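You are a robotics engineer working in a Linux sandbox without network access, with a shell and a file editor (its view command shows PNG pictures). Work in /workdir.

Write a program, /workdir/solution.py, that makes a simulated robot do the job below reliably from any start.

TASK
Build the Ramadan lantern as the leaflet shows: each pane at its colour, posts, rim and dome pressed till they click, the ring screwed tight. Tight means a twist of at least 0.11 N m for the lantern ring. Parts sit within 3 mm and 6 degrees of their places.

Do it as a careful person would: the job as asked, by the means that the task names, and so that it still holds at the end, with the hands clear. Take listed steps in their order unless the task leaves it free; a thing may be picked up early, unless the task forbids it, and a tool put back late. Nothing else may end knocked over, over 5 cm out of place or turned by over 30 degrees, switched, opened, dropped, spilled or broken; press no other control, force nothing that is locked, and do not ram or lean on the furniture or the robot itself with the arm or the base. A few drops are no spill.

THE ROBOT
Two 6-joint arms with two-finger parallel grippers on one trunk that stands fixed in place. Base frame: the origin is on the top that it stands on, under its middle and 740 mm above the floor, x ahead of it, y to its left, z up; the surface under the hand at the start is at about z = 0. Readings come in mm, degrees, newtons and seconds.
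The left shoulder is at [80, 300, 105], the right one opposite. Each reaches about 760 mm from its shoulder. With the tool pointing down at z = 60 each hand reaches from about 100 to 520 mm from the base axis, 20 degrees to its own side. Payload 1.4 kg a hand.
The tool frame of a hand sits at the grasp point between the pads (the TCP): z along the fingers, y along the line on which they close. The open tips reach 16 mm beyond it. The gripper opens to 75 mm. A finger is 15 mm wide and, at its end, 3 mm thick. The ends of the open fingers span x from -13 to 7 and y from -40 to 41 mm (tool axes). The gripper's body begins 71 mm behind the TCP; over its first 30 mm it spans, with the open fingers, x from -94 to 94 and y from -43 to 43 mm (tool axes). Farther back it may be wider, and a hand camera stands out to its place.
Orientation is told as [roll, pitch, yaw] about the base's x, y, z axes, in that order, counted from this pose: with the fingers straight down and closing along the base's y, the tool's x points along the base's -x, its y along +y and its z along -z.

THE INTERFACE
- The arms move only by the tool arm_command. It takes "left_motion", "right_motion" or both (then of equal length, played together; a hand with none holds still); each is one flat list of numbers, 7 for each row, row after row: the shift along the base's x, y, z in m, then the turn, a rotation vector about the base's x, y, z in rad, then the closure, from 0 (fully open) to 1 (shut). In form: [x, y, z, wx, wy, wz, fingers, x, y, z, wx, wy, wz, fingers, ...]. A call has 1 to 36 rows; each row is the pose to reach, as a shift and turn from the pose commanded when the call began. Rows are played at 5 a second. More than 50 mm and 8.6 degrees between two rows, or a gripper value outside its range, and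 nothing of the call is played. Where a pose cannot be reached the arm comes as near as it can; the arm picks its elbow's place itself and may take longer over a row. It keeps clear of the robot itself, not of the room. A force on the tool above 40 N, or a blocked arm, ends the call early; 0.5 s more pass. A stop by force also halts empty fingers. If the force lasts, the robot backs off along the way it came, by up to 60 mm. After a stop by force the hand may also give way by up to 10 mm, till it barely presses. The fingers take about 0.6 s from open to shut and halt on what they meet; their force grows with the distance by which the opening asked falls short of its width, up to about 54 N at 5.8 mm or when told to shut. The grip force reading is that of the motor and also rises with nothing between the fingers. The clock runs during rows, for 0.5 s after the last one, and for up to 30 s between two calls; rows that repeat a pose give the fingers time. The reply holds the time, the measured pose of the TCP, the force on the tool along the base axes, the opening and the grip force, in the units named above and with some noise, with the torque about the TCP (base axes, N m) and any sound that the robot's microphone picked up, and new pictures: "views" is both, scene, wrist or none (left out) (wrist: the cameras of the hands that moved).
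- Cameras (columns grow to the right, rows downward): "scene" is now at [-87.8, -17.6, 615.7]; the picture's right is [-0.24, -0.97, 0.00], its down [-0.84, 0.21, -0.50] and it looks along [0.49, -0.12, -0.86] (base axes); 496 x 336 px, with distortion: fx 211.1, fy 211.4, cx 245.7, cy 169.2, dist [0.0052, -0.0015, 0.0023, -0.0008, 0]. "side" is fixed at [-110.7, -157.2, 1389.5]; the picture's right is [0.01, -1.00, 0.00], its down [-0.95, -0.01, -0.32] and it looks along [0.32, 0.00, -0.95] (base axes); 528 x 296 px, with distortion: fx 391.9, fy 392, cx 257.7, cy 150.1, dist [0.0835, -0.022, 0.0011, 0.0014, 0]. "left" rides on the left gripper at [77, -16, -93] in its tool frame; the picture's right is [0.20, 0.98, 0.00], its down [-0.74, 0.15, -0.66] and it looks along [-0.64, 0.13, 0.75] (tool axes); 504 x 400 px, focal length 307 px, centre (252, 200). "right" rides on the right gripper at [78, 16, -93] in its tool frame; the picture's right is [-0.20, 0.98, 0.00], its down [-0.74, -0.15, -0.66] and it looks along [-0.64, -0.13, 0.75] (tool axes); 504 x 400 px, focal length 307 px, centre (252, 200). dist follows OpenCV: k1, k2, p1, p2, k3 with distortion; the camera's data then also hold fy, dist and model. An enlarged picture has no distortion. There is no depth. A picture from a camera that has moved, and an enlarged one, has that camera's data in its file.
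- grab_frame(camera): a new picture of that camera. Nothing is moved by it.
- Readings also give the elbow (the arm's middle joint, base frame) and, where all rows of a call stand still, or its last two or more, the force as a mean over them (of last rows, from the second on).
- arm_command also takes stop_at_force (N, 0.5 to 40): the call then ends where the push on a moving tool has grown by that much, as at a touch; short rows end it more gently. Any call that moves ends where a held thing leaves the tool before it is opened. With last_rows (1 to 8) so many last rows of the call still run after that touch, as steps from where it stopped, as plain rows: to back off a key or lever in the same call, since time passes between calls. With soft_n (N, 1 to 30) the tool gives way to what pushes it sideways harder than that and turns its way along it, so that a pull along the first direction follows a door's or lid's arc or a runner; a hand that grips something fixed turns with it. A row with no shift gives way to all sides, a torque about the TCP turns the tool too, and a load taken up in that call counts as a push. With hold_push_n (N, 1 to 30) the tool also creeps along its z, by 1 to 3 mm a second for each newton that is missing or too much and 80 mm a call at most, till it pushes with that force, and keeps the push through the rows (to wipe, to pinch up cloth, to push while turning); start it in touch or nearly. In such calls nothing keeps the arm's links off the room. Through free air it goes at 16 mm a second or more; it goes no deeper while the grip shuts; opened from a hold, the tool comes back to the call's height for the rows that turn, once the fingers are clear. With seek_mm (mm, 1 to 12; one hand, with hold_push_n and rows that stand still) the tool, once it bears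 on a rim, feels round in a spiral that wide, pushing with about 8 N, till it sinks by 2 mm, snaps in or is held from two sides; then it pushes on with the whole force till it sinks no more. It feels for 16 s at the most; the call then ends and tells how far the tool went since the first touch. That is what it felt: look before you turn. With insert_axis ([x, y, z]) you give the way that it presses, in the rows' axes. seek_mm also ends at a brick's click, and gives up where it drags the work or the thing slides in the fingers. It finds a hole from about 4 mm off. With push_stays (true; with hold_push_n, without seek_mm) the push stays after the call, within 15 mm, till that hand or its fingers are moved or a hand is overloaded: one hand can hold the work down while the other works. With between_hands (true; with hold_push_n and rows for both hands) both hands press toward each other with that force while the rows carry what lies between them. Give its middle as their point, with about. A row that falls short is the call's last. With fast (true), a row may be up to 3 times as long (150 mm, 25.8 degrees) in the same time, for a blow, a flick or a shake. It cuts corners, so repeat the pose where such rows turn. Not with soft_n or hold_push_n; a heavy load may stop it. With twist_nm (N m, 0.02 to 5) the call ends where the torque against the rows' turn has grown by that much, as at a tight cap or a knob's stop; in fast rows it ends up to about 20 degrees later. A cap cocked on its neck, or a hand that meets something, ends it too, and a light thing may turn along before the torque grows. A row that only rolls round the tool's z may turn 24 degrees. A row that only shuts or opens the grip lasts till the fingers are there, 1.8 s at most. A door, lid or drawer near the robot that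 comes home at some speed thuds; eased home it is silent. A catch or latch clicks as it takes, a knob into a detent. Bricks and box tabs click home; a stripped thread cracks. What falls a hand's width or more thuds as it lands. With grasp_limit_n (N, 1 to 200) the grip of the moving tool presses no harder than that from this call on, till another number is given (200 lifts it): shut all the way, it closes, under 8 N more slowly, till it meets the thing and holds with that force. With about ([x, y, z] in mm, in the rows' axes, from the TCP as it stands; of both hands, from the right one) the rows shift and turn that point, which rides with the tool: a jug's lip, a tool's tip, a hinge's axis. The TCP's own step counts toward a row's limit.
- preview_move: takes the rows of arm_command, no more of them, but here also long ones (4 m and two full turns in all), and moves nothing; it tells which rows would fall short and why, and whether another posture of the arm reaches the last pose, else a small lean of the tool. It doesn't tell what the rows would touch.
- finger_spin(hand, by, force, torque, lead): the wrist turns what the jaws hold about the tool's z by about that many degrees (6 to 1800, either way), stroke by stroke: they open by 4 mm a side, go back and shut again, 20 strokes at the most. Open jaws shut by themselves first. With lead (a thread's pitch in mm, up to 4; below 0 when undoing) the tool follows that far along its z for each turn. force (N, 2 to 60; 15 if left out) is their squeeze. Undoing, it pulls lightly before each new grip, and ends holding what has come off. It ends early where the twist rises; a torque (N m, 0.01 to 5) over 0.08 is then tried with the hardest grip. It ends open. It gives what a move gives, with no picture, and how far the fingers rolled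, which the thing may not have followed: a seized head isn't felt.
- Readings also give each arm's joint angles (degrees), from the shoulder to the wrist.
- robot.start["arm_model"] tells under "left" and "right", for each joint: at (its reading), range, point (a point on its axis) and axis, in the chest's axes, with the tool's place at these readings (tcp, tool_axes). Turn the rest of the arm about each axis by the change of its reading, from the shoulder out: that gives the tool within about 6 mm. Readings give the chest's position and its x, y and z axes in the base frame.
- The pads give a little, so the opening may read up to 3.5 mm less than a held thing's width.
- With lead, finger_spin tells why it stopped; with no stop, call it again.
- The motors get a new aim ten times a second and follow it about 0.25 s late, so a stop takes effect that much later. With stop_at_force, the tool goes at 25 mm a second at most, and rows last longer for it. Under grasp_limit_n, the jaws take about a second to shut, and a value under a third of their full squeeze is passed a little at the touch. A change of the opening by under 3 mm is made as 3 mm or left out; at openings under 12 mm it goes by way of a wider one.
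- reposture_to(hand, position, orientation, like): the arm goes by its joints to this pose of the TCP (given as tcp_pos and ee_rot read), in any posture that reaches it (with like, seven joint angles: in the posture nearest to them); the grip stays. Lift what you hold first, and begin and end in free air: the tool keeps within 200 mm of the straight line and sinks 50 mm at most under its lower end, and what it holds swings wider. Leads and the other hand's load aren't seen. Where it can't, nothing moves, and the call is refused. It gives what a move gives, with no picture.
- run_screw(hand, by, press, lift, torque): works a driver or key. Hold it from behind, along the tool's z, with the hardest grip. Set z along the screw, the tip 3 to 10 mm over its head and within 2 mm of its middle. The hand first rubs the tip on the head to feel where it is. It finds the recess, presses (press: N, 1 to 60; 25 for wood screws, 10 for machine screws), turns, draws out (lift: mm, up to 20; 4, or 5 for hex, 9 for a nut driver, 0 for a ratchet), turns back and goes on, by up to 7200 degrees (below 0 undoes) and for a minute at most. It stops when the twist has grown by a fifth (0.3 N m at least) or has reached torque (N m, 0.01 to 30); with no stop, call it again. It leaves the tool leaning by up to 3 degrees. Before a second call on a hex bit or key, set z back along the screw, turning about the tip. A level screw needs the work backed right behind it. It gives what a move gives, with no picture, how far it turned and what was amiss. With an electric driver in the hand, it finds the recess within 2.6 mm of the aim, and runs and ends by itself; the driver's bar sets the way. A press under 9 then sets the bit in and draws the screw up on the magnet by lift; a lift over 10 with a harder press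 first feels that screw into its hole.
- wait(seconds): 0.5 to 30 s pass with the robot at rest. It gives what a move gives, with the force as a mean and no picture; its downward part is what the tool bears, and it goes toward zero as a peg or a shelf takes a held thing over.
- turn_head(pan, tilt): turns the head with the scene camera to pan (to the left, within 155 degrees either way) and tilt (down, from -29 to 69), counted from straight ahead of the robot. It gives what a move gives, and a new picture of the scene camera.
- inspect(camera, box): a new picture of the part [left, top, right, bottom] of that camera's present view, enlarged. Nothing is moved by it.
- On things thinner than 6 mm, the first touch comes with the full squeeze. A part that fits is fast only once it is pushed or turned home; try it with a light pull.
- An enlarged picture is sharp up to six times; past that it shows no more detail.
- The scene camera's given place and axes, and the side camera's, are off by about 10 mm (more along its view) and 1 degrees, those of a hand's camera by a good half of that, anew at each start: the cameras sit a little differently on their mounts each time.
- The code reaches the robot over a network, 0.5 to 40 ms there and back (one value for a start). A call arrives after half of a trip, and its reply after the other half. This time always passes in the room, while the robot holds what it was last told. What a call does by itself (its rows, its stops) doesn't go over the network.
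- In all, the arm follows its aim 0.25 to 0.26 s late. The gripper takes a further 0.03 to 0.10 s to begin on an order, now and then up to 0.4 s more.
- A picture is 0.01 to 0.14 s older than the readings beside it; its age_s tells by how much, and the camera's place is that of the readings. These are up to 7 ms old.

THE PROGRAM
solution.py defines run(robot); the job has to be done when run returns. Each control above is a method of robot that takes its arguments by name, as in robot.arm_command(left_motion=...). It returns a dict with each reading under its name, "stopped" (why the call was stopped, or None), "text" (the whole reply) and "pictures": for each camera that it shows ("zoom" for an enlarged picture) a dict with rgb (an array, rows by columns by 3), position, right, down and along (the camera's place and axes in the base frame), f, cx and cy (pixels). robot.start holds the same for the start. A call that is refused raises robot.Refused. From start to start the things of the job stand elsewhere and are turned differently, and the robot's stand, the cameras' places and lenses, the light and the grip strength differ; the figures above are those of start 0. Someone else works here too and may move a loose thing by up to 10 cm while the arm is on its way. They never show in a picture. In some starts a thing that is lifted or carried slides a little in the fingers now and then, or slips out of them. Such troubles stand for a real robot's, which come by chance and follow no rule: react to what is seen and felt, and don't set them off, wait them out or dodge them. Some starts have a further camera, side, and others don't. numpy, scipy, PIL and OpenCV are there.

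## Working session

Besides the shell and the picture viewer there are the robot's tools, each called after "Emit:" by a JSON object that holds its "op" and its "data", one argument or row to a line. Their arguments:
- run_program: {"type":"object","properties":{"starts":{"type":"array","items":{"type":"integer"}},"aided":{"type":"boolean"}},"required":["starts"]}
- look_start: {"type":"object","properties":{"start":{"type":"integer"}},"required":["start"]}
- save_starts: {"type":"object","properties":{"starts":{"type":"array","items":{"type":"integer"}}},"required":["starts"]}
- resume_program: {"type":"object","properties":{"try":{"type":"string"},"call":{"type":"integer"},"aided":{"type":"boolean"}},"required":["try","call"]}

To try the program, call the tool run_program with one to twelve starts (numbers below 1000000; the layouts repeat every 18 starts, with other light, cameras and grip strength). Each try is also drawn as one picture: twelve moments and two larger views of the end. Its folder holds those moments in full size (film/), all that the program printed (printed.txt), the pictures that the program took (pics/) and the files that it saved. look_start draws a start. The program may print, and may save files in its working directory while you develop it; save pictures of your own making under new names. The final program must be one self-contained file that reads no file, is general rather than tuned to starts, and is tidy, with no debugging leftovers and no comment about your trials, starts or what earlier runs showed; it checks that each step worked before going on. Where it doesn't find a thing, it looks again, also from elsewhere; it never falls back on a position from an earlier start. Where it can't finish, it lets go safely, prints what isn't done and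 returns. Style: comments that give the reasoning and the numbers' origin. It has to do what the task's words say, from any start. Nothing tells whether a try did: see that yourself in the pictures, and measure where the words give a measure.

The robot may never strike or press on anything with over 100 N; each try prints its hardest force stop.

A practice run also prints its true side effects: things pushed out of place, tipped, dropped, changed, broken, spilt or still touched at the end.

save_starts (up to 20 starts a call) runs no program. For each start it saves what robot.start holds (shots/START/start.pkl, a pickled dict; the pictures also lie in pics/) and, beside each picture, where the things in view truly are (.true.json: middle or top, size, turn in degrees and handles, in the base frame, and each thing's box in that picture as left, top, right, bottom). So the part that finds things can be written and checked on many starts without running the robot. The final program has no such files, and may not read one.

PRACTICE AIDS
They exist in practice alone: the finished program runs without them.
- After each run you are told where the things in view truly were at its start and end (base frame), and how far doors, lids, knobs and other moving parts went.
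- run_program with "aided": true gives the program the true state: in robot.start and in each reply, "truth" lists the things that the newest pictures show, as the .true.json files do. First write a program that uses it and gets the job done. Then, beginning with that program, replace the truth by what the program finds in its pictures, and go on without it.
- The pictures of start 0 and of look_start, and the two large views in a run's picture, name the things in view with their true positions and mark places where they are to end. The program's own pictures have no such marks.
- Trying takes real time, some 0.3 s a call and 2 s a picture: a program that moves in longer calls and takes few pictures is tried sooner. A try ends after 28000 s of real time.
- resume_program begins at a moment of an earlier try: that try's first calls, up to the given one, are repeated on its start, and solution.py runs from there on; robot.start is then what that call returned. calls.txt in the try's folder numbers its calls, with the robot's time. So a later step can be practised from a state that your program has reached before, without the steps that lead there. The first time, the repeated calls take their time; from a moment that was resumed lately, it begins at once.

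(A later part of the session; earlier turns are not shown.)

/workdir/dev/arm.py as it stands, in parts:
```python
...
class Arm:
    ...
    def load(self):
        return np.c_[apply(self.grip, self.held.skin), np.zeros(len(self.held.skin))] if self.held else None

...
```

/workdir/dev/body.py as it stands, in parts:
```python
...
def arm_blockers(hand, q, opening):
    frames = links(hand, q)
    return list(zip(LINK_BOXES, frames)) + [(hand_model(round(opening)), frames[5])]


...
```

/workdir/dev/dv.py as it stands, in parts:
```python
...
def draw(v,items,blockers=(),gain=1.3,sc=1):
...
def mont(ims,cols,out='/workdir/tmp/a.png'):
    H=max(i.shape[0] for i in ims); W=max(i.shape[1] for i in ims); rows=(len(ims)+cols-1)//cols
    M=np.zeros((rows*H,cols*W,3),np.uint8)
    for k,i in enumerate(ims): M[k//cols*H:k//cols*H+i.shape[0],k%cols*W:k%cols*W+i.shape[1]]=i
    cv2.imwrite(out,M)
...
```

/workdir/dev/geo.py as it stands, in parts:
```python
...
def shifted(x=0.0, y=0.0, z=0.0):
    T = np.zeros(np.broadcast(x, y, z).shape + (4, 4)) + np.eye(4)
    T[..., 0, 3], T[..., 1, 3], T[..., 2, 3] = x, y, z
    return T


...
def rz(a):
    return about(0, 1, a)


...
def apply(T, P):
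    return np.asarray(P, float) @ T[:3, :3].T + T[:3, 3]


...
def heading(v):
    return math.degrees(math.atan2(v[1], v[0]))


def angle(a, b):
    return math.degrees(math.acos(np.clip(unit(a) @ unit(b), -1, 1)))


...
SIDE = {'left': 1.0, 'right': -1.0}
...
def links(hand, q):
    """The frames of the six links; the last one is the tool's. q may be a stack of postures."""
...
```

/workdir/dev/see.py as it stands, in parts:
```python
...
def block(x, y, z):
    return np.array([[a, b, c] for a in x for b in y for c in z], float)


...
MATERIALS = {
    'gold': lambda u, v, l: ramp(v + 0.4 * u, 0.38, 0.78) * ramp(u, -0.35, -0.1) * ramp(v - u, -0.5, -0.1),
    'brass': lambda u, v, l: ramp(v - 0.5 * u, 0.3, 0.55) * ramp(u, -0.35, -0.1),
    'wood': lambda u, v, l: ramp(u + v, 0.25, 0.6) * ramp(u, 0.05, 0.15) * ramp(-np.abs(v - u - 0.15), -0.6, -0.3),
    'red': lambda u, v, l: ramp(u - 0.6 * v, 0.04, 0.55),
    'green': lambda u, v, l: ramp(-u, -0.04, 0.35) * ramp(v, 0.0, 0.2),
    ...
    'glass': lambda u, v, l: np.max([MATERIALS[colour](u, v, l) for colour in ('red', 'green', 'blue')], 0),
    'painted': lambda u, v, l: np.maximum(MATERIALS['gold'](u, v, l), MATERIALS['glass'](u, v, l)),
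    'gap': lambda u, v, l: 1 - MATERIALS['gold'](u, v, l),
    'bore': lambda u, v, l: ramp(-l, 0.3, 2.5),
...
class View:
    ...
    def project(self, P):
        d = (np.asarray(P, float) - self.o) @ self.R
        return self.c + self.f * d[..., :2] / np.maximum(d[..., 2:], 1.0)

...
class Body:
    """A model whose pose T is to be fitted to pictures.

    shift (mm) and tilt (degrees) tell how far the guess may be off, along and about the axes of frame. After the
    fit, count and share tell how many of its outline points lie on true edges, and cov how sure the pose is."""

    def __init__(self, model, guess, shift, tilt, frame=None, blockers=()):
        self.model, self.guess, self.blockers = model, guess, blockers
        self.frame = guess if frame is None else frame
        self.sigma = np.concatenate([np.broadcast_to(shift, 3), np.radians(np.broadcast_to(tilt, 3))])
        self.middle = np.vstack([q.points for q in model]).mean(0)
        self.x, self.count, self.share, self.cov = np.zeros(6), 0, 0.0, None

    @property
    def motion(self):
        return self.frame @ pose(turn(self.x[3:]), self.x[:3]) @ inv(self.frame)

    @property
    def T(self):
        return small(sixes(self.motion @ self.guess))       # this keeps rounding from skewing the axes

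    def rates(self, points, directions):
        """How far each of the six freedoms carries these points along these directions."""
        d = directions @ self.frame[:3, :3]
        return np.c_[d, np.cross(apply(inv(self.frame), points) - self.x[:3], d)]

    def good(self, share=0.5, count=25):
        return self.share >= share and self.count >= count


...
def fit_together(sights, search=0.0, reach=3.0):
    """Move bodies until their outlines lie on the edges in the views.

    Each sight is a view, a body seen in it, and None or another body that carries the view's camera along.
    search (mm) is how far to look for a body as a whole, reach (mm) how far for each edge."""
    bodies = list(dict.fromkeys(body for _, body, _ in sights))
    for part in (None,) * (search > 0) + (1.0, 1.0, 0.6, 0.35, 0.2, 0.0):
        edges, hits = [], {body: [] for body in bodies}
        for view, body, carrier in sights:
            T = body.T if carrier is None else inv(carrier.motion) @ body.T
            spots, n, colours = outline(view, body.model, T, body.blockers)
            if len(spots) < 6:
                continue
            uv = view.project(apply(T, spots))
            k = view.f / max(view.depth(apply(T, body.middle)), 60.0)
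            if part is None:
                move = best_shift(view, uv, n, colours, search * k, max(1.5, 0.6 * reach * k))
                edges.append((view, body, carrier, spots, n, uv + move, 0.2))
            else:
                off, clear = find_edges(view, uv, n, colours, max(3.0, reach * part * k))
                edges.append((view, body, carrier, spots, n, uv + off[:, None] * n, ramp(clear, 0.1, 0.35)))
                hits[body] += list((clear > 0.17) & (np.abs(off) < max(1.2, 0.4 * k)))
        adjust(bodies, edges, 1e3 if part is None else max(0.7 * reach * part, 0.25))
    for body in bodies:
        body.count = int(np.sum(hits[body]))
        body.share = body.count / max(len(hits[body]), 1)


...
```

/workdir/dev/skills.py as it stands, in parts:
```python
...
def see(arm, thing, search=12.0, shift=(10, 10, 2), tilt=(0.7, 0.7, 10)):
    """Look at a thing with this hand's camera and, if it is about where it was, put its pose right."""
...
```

```bash
cd /workdir && python3 - <<'E'
import json,glob
for n in (10,15,17):
    tr=json.load(open(glob.glob(f'/workdir/shots/{n}/pics/*scene.true.json')[0])); print(list(tr) if isinstance(tr,dict) else ''); tr=tr['things'] if isinstance(tr,dict) else tr
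    print(n)
    for t in tr: print('  ',t['name'],t.get('centre'),t.get('foot_top_z'),t.get('yaw'),t.get('size'))
E
```

```text
['time_s', 'things']
10
   lantern base [247.0, -101.0, 19.0] [0.0, 38.0] 174.0 [154.0, 133.0, 38.0]
   lantern candle [515.0, 198.0, 29.0] [0.0, 58.0] 5.0 [22.0, 22.0, 58.0]
   red pane [434.0, 369.0, 56.0] [5.0, 107.0] 5.0 [42.0, 4.0, 102.0]
   green pane [442.0, 290.0, 56.0] [5.0, 107.0] 5.0 [42.0, 4.0, 102.0]
   blue pane [450.0, 210.0, 56.0] [5.0, 107.0] 5.0 [42.0, 4.0, 102.0]
   red pane [438.0, 330.0, 56.0] [5.0, 107.0] 5.0 [42.0, 4.0, 102.0]
   green pane [446.0, 250.0, 56.0] [5.0, 107.0] 5.0 [42.0, 4.0, 102.0]
   blue pane [453.0, 170.0, 56.0] [5.0, 107.0] 5.0 [42.0, 4.0, 102.0]
   lantern crown [324.0, -412.0, 6.0] [0.0, 12.0] -75.0 [34.0, 34.0, 12.0]
   lantern post [451.0, 91.0, 54.0] [5.0, 103.0] -91.0 [11.0, 11.0, 98.0]
   lantern post [450.0, 51.0, 54.0] [5.0, 103.0] -91.0 [11.0, 11.0, 98.0]
   lantern post [449.0, 11.0, 54.0] [5.0, 103.0] -91.0 [11.0, 11.0, 98.0]
   lantern post [448.0, -29.0, 54.0] [5.0, 103.0] -91.0 [11.0, 11.0, 98.0]
   lantern post [447.0, -69.0, 54.0] [5.0, 103.0] -91.0 [11.0, 11.0, 98.0]
   lantern post [446.0, -109.0, 54.0] [5.0, 103.0] -91.0 [11.0, 11.0, 98.0]
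   lantern rim [279.0, 132.0, 8.0] [0.0, 16.0] 151.0 [138.0, 120.0, 16.0]
['time_s', 'things']
15
   lantern base [313.0, -78.0, 19.0] [0.0, 38.0] -109.0 [154.0, 133.0, 38.0]
   lantern candle [509.0, 359.0, 29.0] [0.0, 58.0] 2.0 [22.0, 22.0, 58.0]
   red pane [437.0, 400.0, 56.0] [5.0, 107.0] -22.0 [42.0, 4.0, 102.0]
   green pane [407.0, 325.0, 56.0] [5.0, 107.0] -22.0 [42.0, 4.0, 102.0]
   blue pane [377.0, 251.0, 56.0] [5.0, 107.0] -22.0 [42.0, 4.0, 102.0]
   red pane [422.0, 363.0, 56.0] [5.0, 107.0] -22.0 [42.0, 4.0, 102.0]
   green pane [392.0, 288.0, 56.0] [5.0, 107.0] -22.0 [42.0, 4.0, 102.0]
   blue pane [362.0, 214.0, 56.0] [5.0, 107.0] -22.0 [42.0, 4.0, 102.0]
   lantern crown [195.0, -419.0, 6.0] [0.0, 12.0] -41.0 [34.0, 34.0, 12.0]
   lantern post [453.0, 90.0, 54.0] [5.0, 103.0] -90.0 [11.0, 11.0, 98.0]
   lantern post [453.0, 50.0, 54.0] [5.0, 103.0] -90.0 [11.0, 11.0, 98.0]
   lantern post [453.0, 10.0, 54.0] [5.0, 103.0] -90.0 [11.0, 11.0, 98.0]
   lantern post [453.0, -30.0, 54.0] [5.0, 103.0] -90.0 [11.0, 11.0, 98.0]
   lantern post [453.0, -70.0, 54.0] [5.0, 103.0] -90.0 [11.0, 11.0, 98.0]
   lantern post [453.0, -110.0, 54.0] [5.0, 103.0] -90.0 [11.0, 11.0, 98.0]
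   lantern rim [335.0, 100.0, 8.0] [0.0, 16.0] -90.0 [138.0, 120.0, 16.0]
['time_s', 'things']
17
   lantern base [315.0, -125.0, 19.0] [0.0, 38.0] -100.0 [154.0, 133.0, 38.0]
   lantern candle [518.0, 267.0, 29.0] [0.0, 58.0] 108.0 [22.0, 22.0, 58.0]
   red pane [446.0, 340.0, 56.0] [5.0, 107.0] 1.0 [42.0, 4.0, 102.0]
   green pane [448.0, 260.0, 56.0] [5.0, 107.0] 1.0 [42.0, 4.0, 102.0]
   blue pane [450.0, 180.0, 56.0] [5.0, 107.0] 1.0 [42.0, 4.0, 102.0]
   red pane [447.0, 300.0, 56.0] [5.0, 107.0] 1.0 [42.0, 4.0, 102.0]
   green pane [449.0, 220.0, 56.0] [5.0, 107.0] 1.0 [42.0, 4.0, 102.0]
   blue pane [451.0, 140.0, 56.0] [5.0, 107.0] 1.0 [42.0, 4.0, 102.0]
   lantern crown [352.0, -279.0, 6.0] [0.0, 12.0] -8.0 [34.0, 34.0, 12.0]
   lantern post [453.0, 40.0, 54.0] [5.0, 103.0] -90.0 [11.0, 11.0, 98.0]
   lantern post [453.0, 0.0, 54.0] [5.0, 103.0] -90.0 [11.0, 11.0, 98.0]
   lantern post [453.0, -40.0, 54.0] [5.0, 103.0] -90.0 [11.0, 11.0, 98.0]
   lantern post [453.0, -80.0, 54.0] [5.0, 103.0] -90.0 [11.0, 11.0, 98.0]
   lantern post [453.0, -120.0, 54.0] [5.0, 103.0] -90.0 [11.0, 11.0, 98.0]
   lantern post [453.0, -160.0, 54.0] [5.0, 103.0] -90.0 [11.0, 11.0, 98.0]
   lantern rim [189.0, 49.0, 8.0] [0.0, 16.0] 7.0 [138.0, 120.0, 16.0]
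```

```bash
cd /workdir && cat shots/*/pics/*.true.json | grep -o '"name": "[^"]*"' | sort | uniq -c; grep -rhoi '[a-z ]*\(rack\|stand\|holder\|tray\)[a-z ]*' shots/*/pics/*.json runs/*/printed.txt 2>/dev/null | sort | uniq -c | head; ls runs | tr '\n' ' '
```

```text
    144 "name": "blue pane"
    144 "name": "green pane"
     72 "name": "lantern base"
     72 "name": "lantern candle"
     72 "name": "lantern crown"
    432 "name": "lantern post"
     72 "name": "lantern rim"
    144 "name": "red pane"
      2 state rack 
002_start0 003_start0 004_start0 005_start0 006_start12 007_start9 008_start0 009_start0 010_start6 011_start10 012_start0 012_start11 012_start5 013_start1 014_start10 014_start12 014_start13 014_start15 014_start17 014_start3 014_start4 014_start7 015_start12 016_start12 017_start12 018_start12 019_start12 020_start12 021_start12 022_start12 023_start12 024_start12 025_start12 026_start12 027_start12 028_start12 029_start12 030_start12 031_start12 032_start12 033_start12 034_start12 035_start12 036_start12 037_start12 038_start18 038_start19 038_start20 038_start21 038_start22 038_start25 038_start26 038_start27 038_start28 038_start31 038_start33 038_start35 
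```

```bash
cd /workdir && for r in 022 023 024 025 026 027 028 029 030 031 032; do echo == $r; grep -h 'press\|LEFT\|peck\|rub\|upright\|closed\|drag\|TEXT' runs/${r}_start12/log.txt | cut -c1-150 | head -40; tail -n 2 runs/${r}_start12/printed.txt | cut -c1-200; done | cut -c1-130 | awk 'NR<=230'
```

```text
== 022
c67 closed 51.90 51.50 
c68 drag [ 339.34 -111.13 0.49 -0.02 0. -87.59] 134.68 5.00 0.00 51.90 [-3.8, -1.3, -0.3] 
c69 drag [328.01 -94.24 4.51 2.26 -0.66 -84.34] 114.75 7.90 0.15 49.30 [6.4, -4.0, 1.7] 
c70 drag [308.97 -71.99 4.46 0.43 0.42 -79.82] 85.67 8.49 0.25 49.30 [5.0, -6.1, 1.8] 
c71 drag [290.98 -53.36 4.91 0.82 0.16 -75.97] 59.88 10.37 0.29 49.30 [8.2, -7.1, 4.8] 
c72 drag [264.07 -28.93 4.74 -0.39 1.54 -71.52] 23.62 9.51 0.30 49.30 [7.6, -7.3, 4.0] 
c73 drag [241.81 -9.35 5.1 0.14 1.34 -67.51] 6.49 7.89 0.35 49.30 [6.0, -5.1, 3.4] 
c101 closed 20.90 50.40 
c118 peck (0, 0) 3.45 [ 0.85 -0.33 -3.14 0.02 -0.32 -0.09] [0.5, -0.5, 0.4] 
set_candle:1270 < main:1402 KeyError('left_contact_force')
real 242 sim 402 calls 121 arm 200 pics 15
== 023
c102 closed 20.90 50.90 
c125 peck (0, 0) 2.81 [ 0.79 -0.12 -2.43 -0.24 -0.33 -0.15] [-1.3, -2.0, 0.6] 
take:1140 < fetch:1256 < set_pane:1279 < main:1392 Trouble('the blue pane is not where it was')
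real 217 sim 419 calls 133 arm 75 pics 8
== 024
c141 closed 3.20 51.20 
c165 peck (0, 0) 2.73 [ 0.81 0.29 -2.69 0.36 -0.07 0.13] [2.2, -1.5, 1.7] 
c166 upright [ 1.6 0.85 7.77 0.27 -0.26 0.24] [-0.8, 0.0, -0.2] 
c180 closed 3.20 51.00 
c197 peck (0, 0) 3.24 [-0.19 0.28 -3.47 0.02 0.01 0.18] [1.2, -1.0, 3.9] 
c198 upright [ 0.6 -0.26 4.62 -0.14 0.19 0.11] [0.7, -1.3, 0.8] 
state pane1 204 sim 524.8
real 319 sim 525 calls 204 arm 200 pics 16
== 025
c211 closed 3.20 50.80 
c226 peck (0, 0) 3.14 [ 1.8 -0.49 -2.79 -0.31 -0.3 0.11] [-0.2, -1.2, 0.2] 
c227 upright [ 1.1 -1.34 7.11 -0.29 0. 0.07] [1.1, -2.0, 0.7] 
c239 closed 3.20 51.10 
c257 peck (0, 0) 0.67 [ 0.45 0.2 -0.53 0.07 -0.15 0.05] [0.9, 0.2, 5.4] 
c263 peck (0, 0) 0.62 [ 0.52 0.23 -0.31 0.55 -0.07 0.09] [0.9, -0.5, 0.2] 
c274 peck (np.float64(2.2), np.float64(0.0)) 1.19 [ 1.82 0.75 -0.77 0.03 -0.14 -0.11] [0.5, 0.2, 3.5] 
c280 peck (np.float64(1.1000000000000003), np.float64(1.905255888325765)) 2.39 [-0.56 0.74 -2.52 -0.03 -0.04 -0.04] [2.3, -1.5, 5.
c281 upright [ 0.4 1.08 5.98 0.39 -0.19 -0.06] [-0.2, -1.6, -0.3] 
c294 closed 3.20 51.20 
c310 peck (0, 0) 2.87 [-0.01 -0.54 -2.98 -0.18 0.02 0.06] [0.5, -1.5, 1.8] 
c311 upright [ 1.13 -0.24 4.35 -0.12 0.01 0.41] [0.6, -3.1, 0.4] 
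c324 closed 3.20 51.30 
c340 peck (0, 0) -3.35 [ 0.43 -1.06 3.22 -0.8 -0.44 -0.26] [1.2, -1.5, 6.7] 
c347 peck (0, 0) 0.46 [ 0.38 -1.95 -0.64 -0.72 -0.32 0.14] [0.1, -1.5, 5.9] 
c359 peck (np.float64(2.2), np.float64(0.0)) 0.08 [-1.42 -2.08 -0.07 -1.8 -0.54 -0.26] [-6.0, 2.9, 22.6] 
c366 peck (np.float64(1.1000000000000003), np.float64(1.905255888325765)) 0.37 [ 1.24 -2.82 -0.23 -2.02 -1.22 -0.16] [-6.4, 3.6, 2
c383 peck (np.float64(-1.0999999999999996), np.float64(1.9052558883257653)) 0.64 [ 3.56 -3.62 -0.22 -2.24 -1.5 -0.42] [-2.4, 1.9, 
c400 peck (np.float64(-2.2), np.float64(2.6942229581241775e-16)) 1.34 [ 3.15 -4.47 -0.88 -2.33 -1.62 0.12] [-1.2, -0.1, 20.7] 
c417 peck (np.float64(-1.100000000000001), np.float64(-1.9052558883257646)) 1.39 [ 3.6 -4.65 -1.09 -2.05 -2.15 -0.24] [-1.1, 0.1, 
c434 peck (np.float64(1.1000000000000003), np.float64(-1.905255888325765)) 1.00 [ 4.15 -5.31 -0.62 -1.92 -2.03 0.04] [-1.3, 0.9, 1
c451 peck (np.float64(4.0), np.float64(0.0)) 1.72 [ 5.73 -5.33 -1.05 -1.61 -1.95 0.05] [-1.5, 0.9, 20.3] 
c468 peck (np.float64(2.8284271247461903), np.float64(2.82842712474619)) 1.11 [ 6.19 -6.01 -0.57 -2.11 -1.75 -0.11] [-1.6, 0.8, 18
c485 peck (np.float64(2.4492935982947064e-16), np.float64(4.0)) 1.44 [ 7.41 -5.57 -0.62 -2.49 -2.08 -0.21] [-1.7, 0.2, 19.6] 
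c502 peck (np.float64(-2.82842712474619), np.float64(2.8284271247461903)) 1.93 [ 7.06 -5.52 -1.27 -2.8 -2.4 0.07] [-1.8, 1.5, 20.4
c519 peck (np.float64(-4.0), np.float64(4.898587196589413e-16)) 1.54 [ 7.68 -3.81 -1.08 -2.19 -2.86 0.42] [0.4, -1.2, 18.0] 
c536 peck (np.float64(-2.8284271247461907), np.float64(-2.82842712474619)) 1.23 [ 7.72 -5.49 -0.78 -2. -3.24 0.18] [1.3, 0.6, 19.4
c553 peck (np.float64(-7.347880794884119e-16), np.float64(-4.0)) 0.93 [ 8.44 -5.68 -0.72 -1.7 -3.4 0.56] [-0.8, 0.6, 18.9] 
c570 peck (np.float64(2.8284271247461894), np.float64(-2.8284271247461907)) 0.73 [ 9.42 -6.33 -0.32 -1.45 -3.32 0.51] [-0.4, 0.2, 
peck:1279 < set_pane:1316 < main:1446 Trouble('the green pane finds no way into its place')
real 1546 sim 982 calls 571 arm 1201 pics 108
== 026
c324 closed 3.20 50.80 
c344 peck [0. 0.] 3.30 [-0.62 0.06 -3.11 0.11 -0.04 -0.26] [0.4, -1.8, 1.4] 
c345 upright [ 0.14 -0.07 4.15 -0.01 0.09 -0.11] [2.1, -2.0, 0.4] 
c362 closed 2.90 50.60 
c382 peck [0. 0.] -0.75 [ 0.05 -0.43 0.75 -0.13 -0.25 -0.05] [0.9, -0.6, 2.8] 
c388 peck [0. 0.] -1.04 [ 0.88 0.18 0.88 0.13 -0.66 0.24] [0.4, -1.2, 4.1] 
c395 peck [2.2 0. ] -0.57 [ 4.01 -0.37 0.68 -0.07 -0.67 -0.09] [0.0, -1.6, 2.9] 
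c402 peck [0. 2.2] -0.44 [ 1.7 1.21 0.57 -0.04 -0.6 -0.06] [0.4, -0.7, 4.1] 
c414 peck [-2.2 0. ] 6.12 [-3.12 -0.27 -6.02 -0.07 0.44 -0.11] [0.5, -2.4, 1.7] 
c415 press 0  [-2.79 -0.16 1.29 -0.01 0.03 -0.03] [-1.1, -2.3, 3.0] 2.90 
c416   TEXT None ['heard: snap'] ['stopped', 'text', 'time', 'heard', 'truth', 'pictures'] 
c416 press 5 snap [ 1.89 0.38 0.72 0.13 -1.22 -0.04] [-0.4, -3.1, 7.7] 2.90 
c417 press 10  [ 3.26 0.54 1.44 0.21 -1.93 -0.05] [-0.5, -2.0, 12.6] 2.90 
c418 press 15  [ 3.79 0.72 1.78 0.31 -2.45 -0.14] [-1.8, -0.5, 15.6] 2.90 
c419 press 20  [ 2.63 0.65 0.9 0.36 -2.8 -0.18] [-0.9, -1.3, 20.8] 2.90 
c420 press 25  [ 2.95 0.81 -2.41 0.41 -2.91 -0.26] [-1.8, -1.3, 24.7] 2.90 
state post0 425 sim 811.7
real 855 sim 812 calls 425 arm 315 pics 27
== 027
c434 closed 2.90 50.70 
c447 peck [0. 0.] 4.82 [-0.73 0.38 -4.73 0.03 -0.17 0.17] [0.9, -1.1, 0.9] 
c448   TEXT None ['heard: snap'] ['stopped', 'text', 'time', 'heard', 'truth', 'pictures'] 
c448 press 12 snap [ 1.72 0.25 1.81 0.23 -1.18 0.13] [0.6, -1.8, 12.6] 2.90 
c454 LEFT post [ 0.29 -0.18 0.64 0.11 -0.06 0.3 ] 
c464 closed 2.90 51.10 
c477 peck [0. 0.] 4.33 [-0.19 -0.11 -5.93 -0.09 -0.05 -0.04] [1.3, 2.4, 2.2] 
c478   TEXT None ['heard: snap'] ['stopped', 'text', 'time', 'heard', 'truth', 'pictures'] 
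c478 press 12 snap [ 1.76 0.04 2.03 -0.14 -1.1 0.07] [0.6, -0.5, 11.6] 2.90 
c484 LEFT post [ 1.01 0.37 2.41 -0.23 -1.22 0.26] 
c493 closed 2.90 50.80 
route:735 < route:734 < route:734 < travel:884 < watch:1242 < bring:1321 < set_post:1415 < main:1525 Trouble('the left arm finds n
real 558 sim 920 calls 496 arm 235 pics 18
== 028
c493 closed 2.90 51.00 
c505 peck [0. 0.] 4.75 [ 0.82 -0.32 -4.7 0.01 -0.24 -0.29] [-0.8, -0.6, -0.2] 
c506   TEXT None ['heard: snap'] ['stopped', 'text', 'time', 'heard', 'truth', 'pictures'] 
c506 press 12 snap [ 1.66 -0.53 3. 0.08 -0.58 -0.48] [0.5, 1.0, 16.5] 2.90 
c512 LEFT post [-0.14 0.04 0.7 0.4 -0.08 -0.64] 
c519 closed 2.90 50.90 
c531 peck [0. 0.] 1.53 [ 1.14 -0.3 -1.53 -0.38 -0.18 0.19] [0.3, 1.1, 1.2] 
c544 peck [0. 0.] 2.74 [ 0.34 0.32 -3.57 -0.2 -0.02 0.07] [1.0, 1.1, 0.0] 
c545   TEXT None ['heard: snap'] ['stopped', 'text', 'time', 'heard', 'truth', 'pictures'] 
c545 press 12 snap [ 2.84 -1.92 2.48 -1.24 -0.71 0.74] [0.4, 1.1, 12.6] 2.90 
c551 LEFT post [ 0.7 -1.02 0.27 -0.69 -0.47 0.82] 
c561 closed 0.00 39.60 
take:1219 < fetch:1371 < set_post:1426 < main:1567 Trouble('the fingers missed the post')
real 522 sim 1001 calls 563 arm 263 pics 27
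== 029
load_state:1536 < main:1565 AssertionError(('leaflet', 'wall'))
real 218 sim 0 calls 551 arm 0 pics 0
== 030
c561 closed 2.90 50.60 
c574 peck [0. 0.] 1.44 [ 1.17 -0.1 -1.52 -0.12 -0.32 0.1 ] [0.0, -2.0, 1.1] 
c582 peck [0. 0.] 0.56 [ 3.74 -1.61 -0.6 -0.23 -0.68 0.08] [0.0, -2.3, 3.6] 
c600 peck [2.2 0. ] 3.57 [ 0.41 -1.26 -3.73 -0.12 0.28 -0.23] [0.7, -0.6, 1.1] 
c601   TEXT None ['heard: snap'] ['stopped', 'text', 'time', 'heard', 'truth', 'pictures'] 
c601 press 12 snap [ 0.84 -0.1 1.87 0.04 -0.03 -0.19] [0.7, 0.1, 12.8] 2.90 
c607 LEFT post [-0.66 1.21 -0.49 0.29 0.82 0.17] 
c617 closed 2.30 50.70 
c631 peck [0. 0.] 2.83 [ 1.06 -0.51 -3.75 -0.03 0.07 -0.01] [2.4, 3.2, 0.8] 
c632 press 5  [ 0.88 -0.54 2. -0.04 -0.21 -0.03] [0.7, 1.5, 7.0] 2.30 
c633 press 10  [ 1.29 -0.54 2.34 -0.04 -0.6 -0.06] [0.5, 0.6, 11.3] 2.30 
c634   TEXT None ['heard: snap'] ['stopped', 'text', 'time', 'heard', 'truth', 'pictures'] 
c634 press 15 snap [ 1.54 -0.8 1.94 -0.12 -1. -0.07] [0.1, -0.5, 15.3] 2.30 
c639 LEFT rim [ 0.09 0.11 0.82 -0.02 0.07 0.19] 
c647 closed 22.90 50.60 
c660 peck [0. 0.] 3.12 [ 0.36 0.54 -3.13 -0.21 -0.1 0.2 ] [1.5, 0.8, -0.2] 
c661 press 5  [ 0.06 -0.16 1.59 -0.67 -0.3 0.21] [1.2, -0.7, 5.4] 22.90 
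c662 press 10  [ 1.81 0.08 1.51 -0.73 -1.19 0.25] [2.8, 0.4, 9.9] 22.90 
c663 press 15  [ 2.07 0.28 1.67 -0.72 -1.59 0.23] [0.9, 1.4, 15.7] 22.90 
c664 press 20  [ 0.13 -0.1 0.52 -0.74 -1.69 0.22] [1.7, -0.3, 20.0] 22.90 
c665   TEXT None ['heard: snap'] ['stopped', 'text', 'time', 'heard', 'truth', 'pictures'] 
c665 press 25 snap [ 1.03 -1. -1.08 -1.01 -1.67 0.07] [2.1, 0.8, 23.8] 22.90 
c671 LEFT dome [ 6.55 -1.93 5.74 -1.03 -3.87 -0.02] 
c681 closed 30.40 50.50 
c699 peck [0. 0.] -0.06 [-0.66 -0.02 0.06 0.04 -0.62 0.13] [1.0, -0.6, 2.7] 
c712 peck [0. 0.] -0.25 [ 0.44 -0.5 0.24 0.06 -0.71 -0.13] [-0.8, -0.6, 3.5] 
c720 peck [2.2 0. ] -0.13 [ 1.91 -0.57 0.26 -0.1 -0.61 -0.01] [0.6, -0.9, 4.6] 
c728 peck [0. 2.2] -0.90 [ 0.06 2.7 0.75 0.21 -0.9 -0.02] [0.8, -1.0, 3.7] 
c736 peck [-2.2 0. ] -0.43 [-1.76 -0.2 0.45 0.19 -1.37 -0.1 ] [0.4, -2.0, 3.7] 
c749 peck [-0. -2.2] 0.54 [ 0.46 -2.2 -0.55 0.1 -0.63 0.13] [0.0, -2.1, 3.2] 
pecks:1365 < set_crown:1472 < main:1573 Trouble('the crown finds no way into its place')
real 837 sim 1234 calls 750 arm 741 pics 69
== 031
c681 closed 30.20 51.10 
c693 peck [0. 0.] -2.21 [ 0.04 0.32 2.21 0.22 -1.03 0.05] [-1.4, 0.2, 0.7] 
c694 rub 1.60 -2.47 [ 2.87 1.07 2.44 0.63 -1.36 -0.1 ] [1.8, -1.1, 2.6] 
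c695 rub 3.20 -2.51 [ 4.28 -0.13 2.46 0.29 -1.42 -0.09] [1.1, -1.6, 2.7] 
c706 peck [0. 0.] -2.84 [ 0.75 0.6 2.74 0.45 -0.96 0. ] [1.3, 0.4, 3.9] 
c707 rub 1.60 -2.73 [ 1.25 1.51 2.73 0.34 -1.21 0.34] [-0.5, -1.6, 3.7] 
c708 rub 3.20 -2.63 [ 2.7 1.25 2.57 0.34 -1.28 0.54] [-0.3, -1.2, 3.8] 
c719 peck [2.5 0. ] -2.72 [ 3.67 0.01 2.68 -0.04 -0.95 -0.23] [0.1, -1.3, 3.2] 
c720 rub 1.60 -2.76 [ 4.33 0.57 2.7 0.38 -1.54 -0.24] [0.7, -1.6, 3.0] 
c721 rub 3.20 -2.65 [ 4.11 0.56 2.61 0.31 -1.53 -0.1 ] [0.1, -1.2, 4.2] 
c732 peck [-1.25 2.17] -2.55 [-0.58 2.25 2.74 0.13 -1.36 0. ] [-0.4, -0.8, 3.7] 
c733 rub 1.60 -2.88 [ 0.44 2.39 2.86 0.11 -1.54 -0.27] [-1.0, -0.7, 2.6] 
c734 rub 3.20 -2.85 [ 3.99 2.9 2.83 0.32 -1.95 -0.31] [0.7, -2.5, 4.4] 
c742 peck [-1.25 -2.17] -2.79 [-0.72 -1.94 2.79 -0.09 -1.13 0.02] [-0.6, -1.1, 5.5] 
c743 rub 1.60 -2.70 [-0.36 -2.03 2.7 0.12 -1.46 -0.22] [0.1, -1.6, 4.6] 
c744 rub 3.20 -2.71 [-0.19 -1.83 2.78 0.19 -0.91 -0.22] [0.0, -0.9, 4.3] 
pecks:1379 < set_crown:1487 < main:1582 Trouble('the crown finds no way into its place')
real 764 sim 1258 calls 745 arm 311 pics 22
== 032
c681 closed 30.40 51.00 
c694 peck [0. 0.] 1.20 [ 0.84 0.61 -1.32 0.13 -0.52 0.1 ] [0.9, -2.2, 1.1] 
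c695 rub 1.60 2.90 [ 0.98 -0.12 -2.95 0.27 -0.48 -0.19] [0.8, -1.1, 0.7] 
c701 LEFT crown [-0.46 -0.41 -0.05 0.21 0.16 -0.2 ] 
state crown 701 sim 1194.2
real 118 sim 1200 calls 703 arm 105 pics 9grep: runs/029_start12/log.txt: No such file or directory
```

```bash
cd /workdir && mkdir -p old && cp -r dev old/dev_ctx6 && python3 - <<'E'
import re
def sub(f,a,b,n=1):
    s=open(f).read(); assert s.count(a)>=1,(f,a); open(f,'w').write(s.replace(a,b) if n==0 else s.replace(a,b,n))
sub('dev/see.py',"""    'painted': lambda u, v, l: np.maximum(MATERIALS['gold'](u, v, l), MATERIALS['glass'](u, v, l)),
""","")
sub('dev/see.py',"""fit, count and share tell how many of its outline points lie on true edges, and cov how sure the pose is.""","""fit, shown tells how many of its outline points were in sight, count and share how many of them lie on true
    edges, and cov how sure the pose is.""")
sub('dev/see.py',"self.x, self.count, self.share, self.cov = np.zeros(6), 0, 0.0, None","self.x, self.shown, self.count, self.share, self.cov = np.zeros(6), 0, 0, 0.0, None")
sub('dev/see.py',"""        body.count = int(np.sum(hits[body]))
        body.share = body.count / max(len(hits[body]), 1)""","""        body.shown, body.count = len(hits[body]), int(np.sum(hits[body]))
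        body.share = body.count / max(body.shown, 1)""")
sub('dev/geo.py',"""def angle(a, b):""","""def level(T):
    \"\"\"The same place and heading, flat on the table.\"\"\"
    return shifted(*T[:2, 3]) @ rz(heading(T[:, 0]))


def angle(a, b):""")
E
cat > tmp/foot.py <<'E'
exec(open('/workdir/dev/dv.py').read())
ims=[]
HIGH=np.array([0,-30,52,85,0,0.])
for s,k in ((25,5),(25,6),(20,6),(20,7)):
    v=load(f'/workdir/runs/038_start{s}/pics/{k:03d}_zoom'); im=draw(v,[])
    for h in SIDE:
        for m,T in arm_blockers(h,HIGH,75)[:2]:
            for q in m:
                cv2.polylines(im,[cv2.convexHull(v.project(apply(T,q.points)).astype(np.int32))],True,(0,255,255),1)
        T=links(h,HIGH)[0]
        cv2.polylines(im,[cv2.convexHull(v.project(apply(T,block((-40,50),(-48,48),(-105,35)))).astype(np.int32))],True,(0,0,255),1)
    ims.append(im)
mont(ims,2)
E
python3 tmp/foot.py
```

```text
(no output)
```

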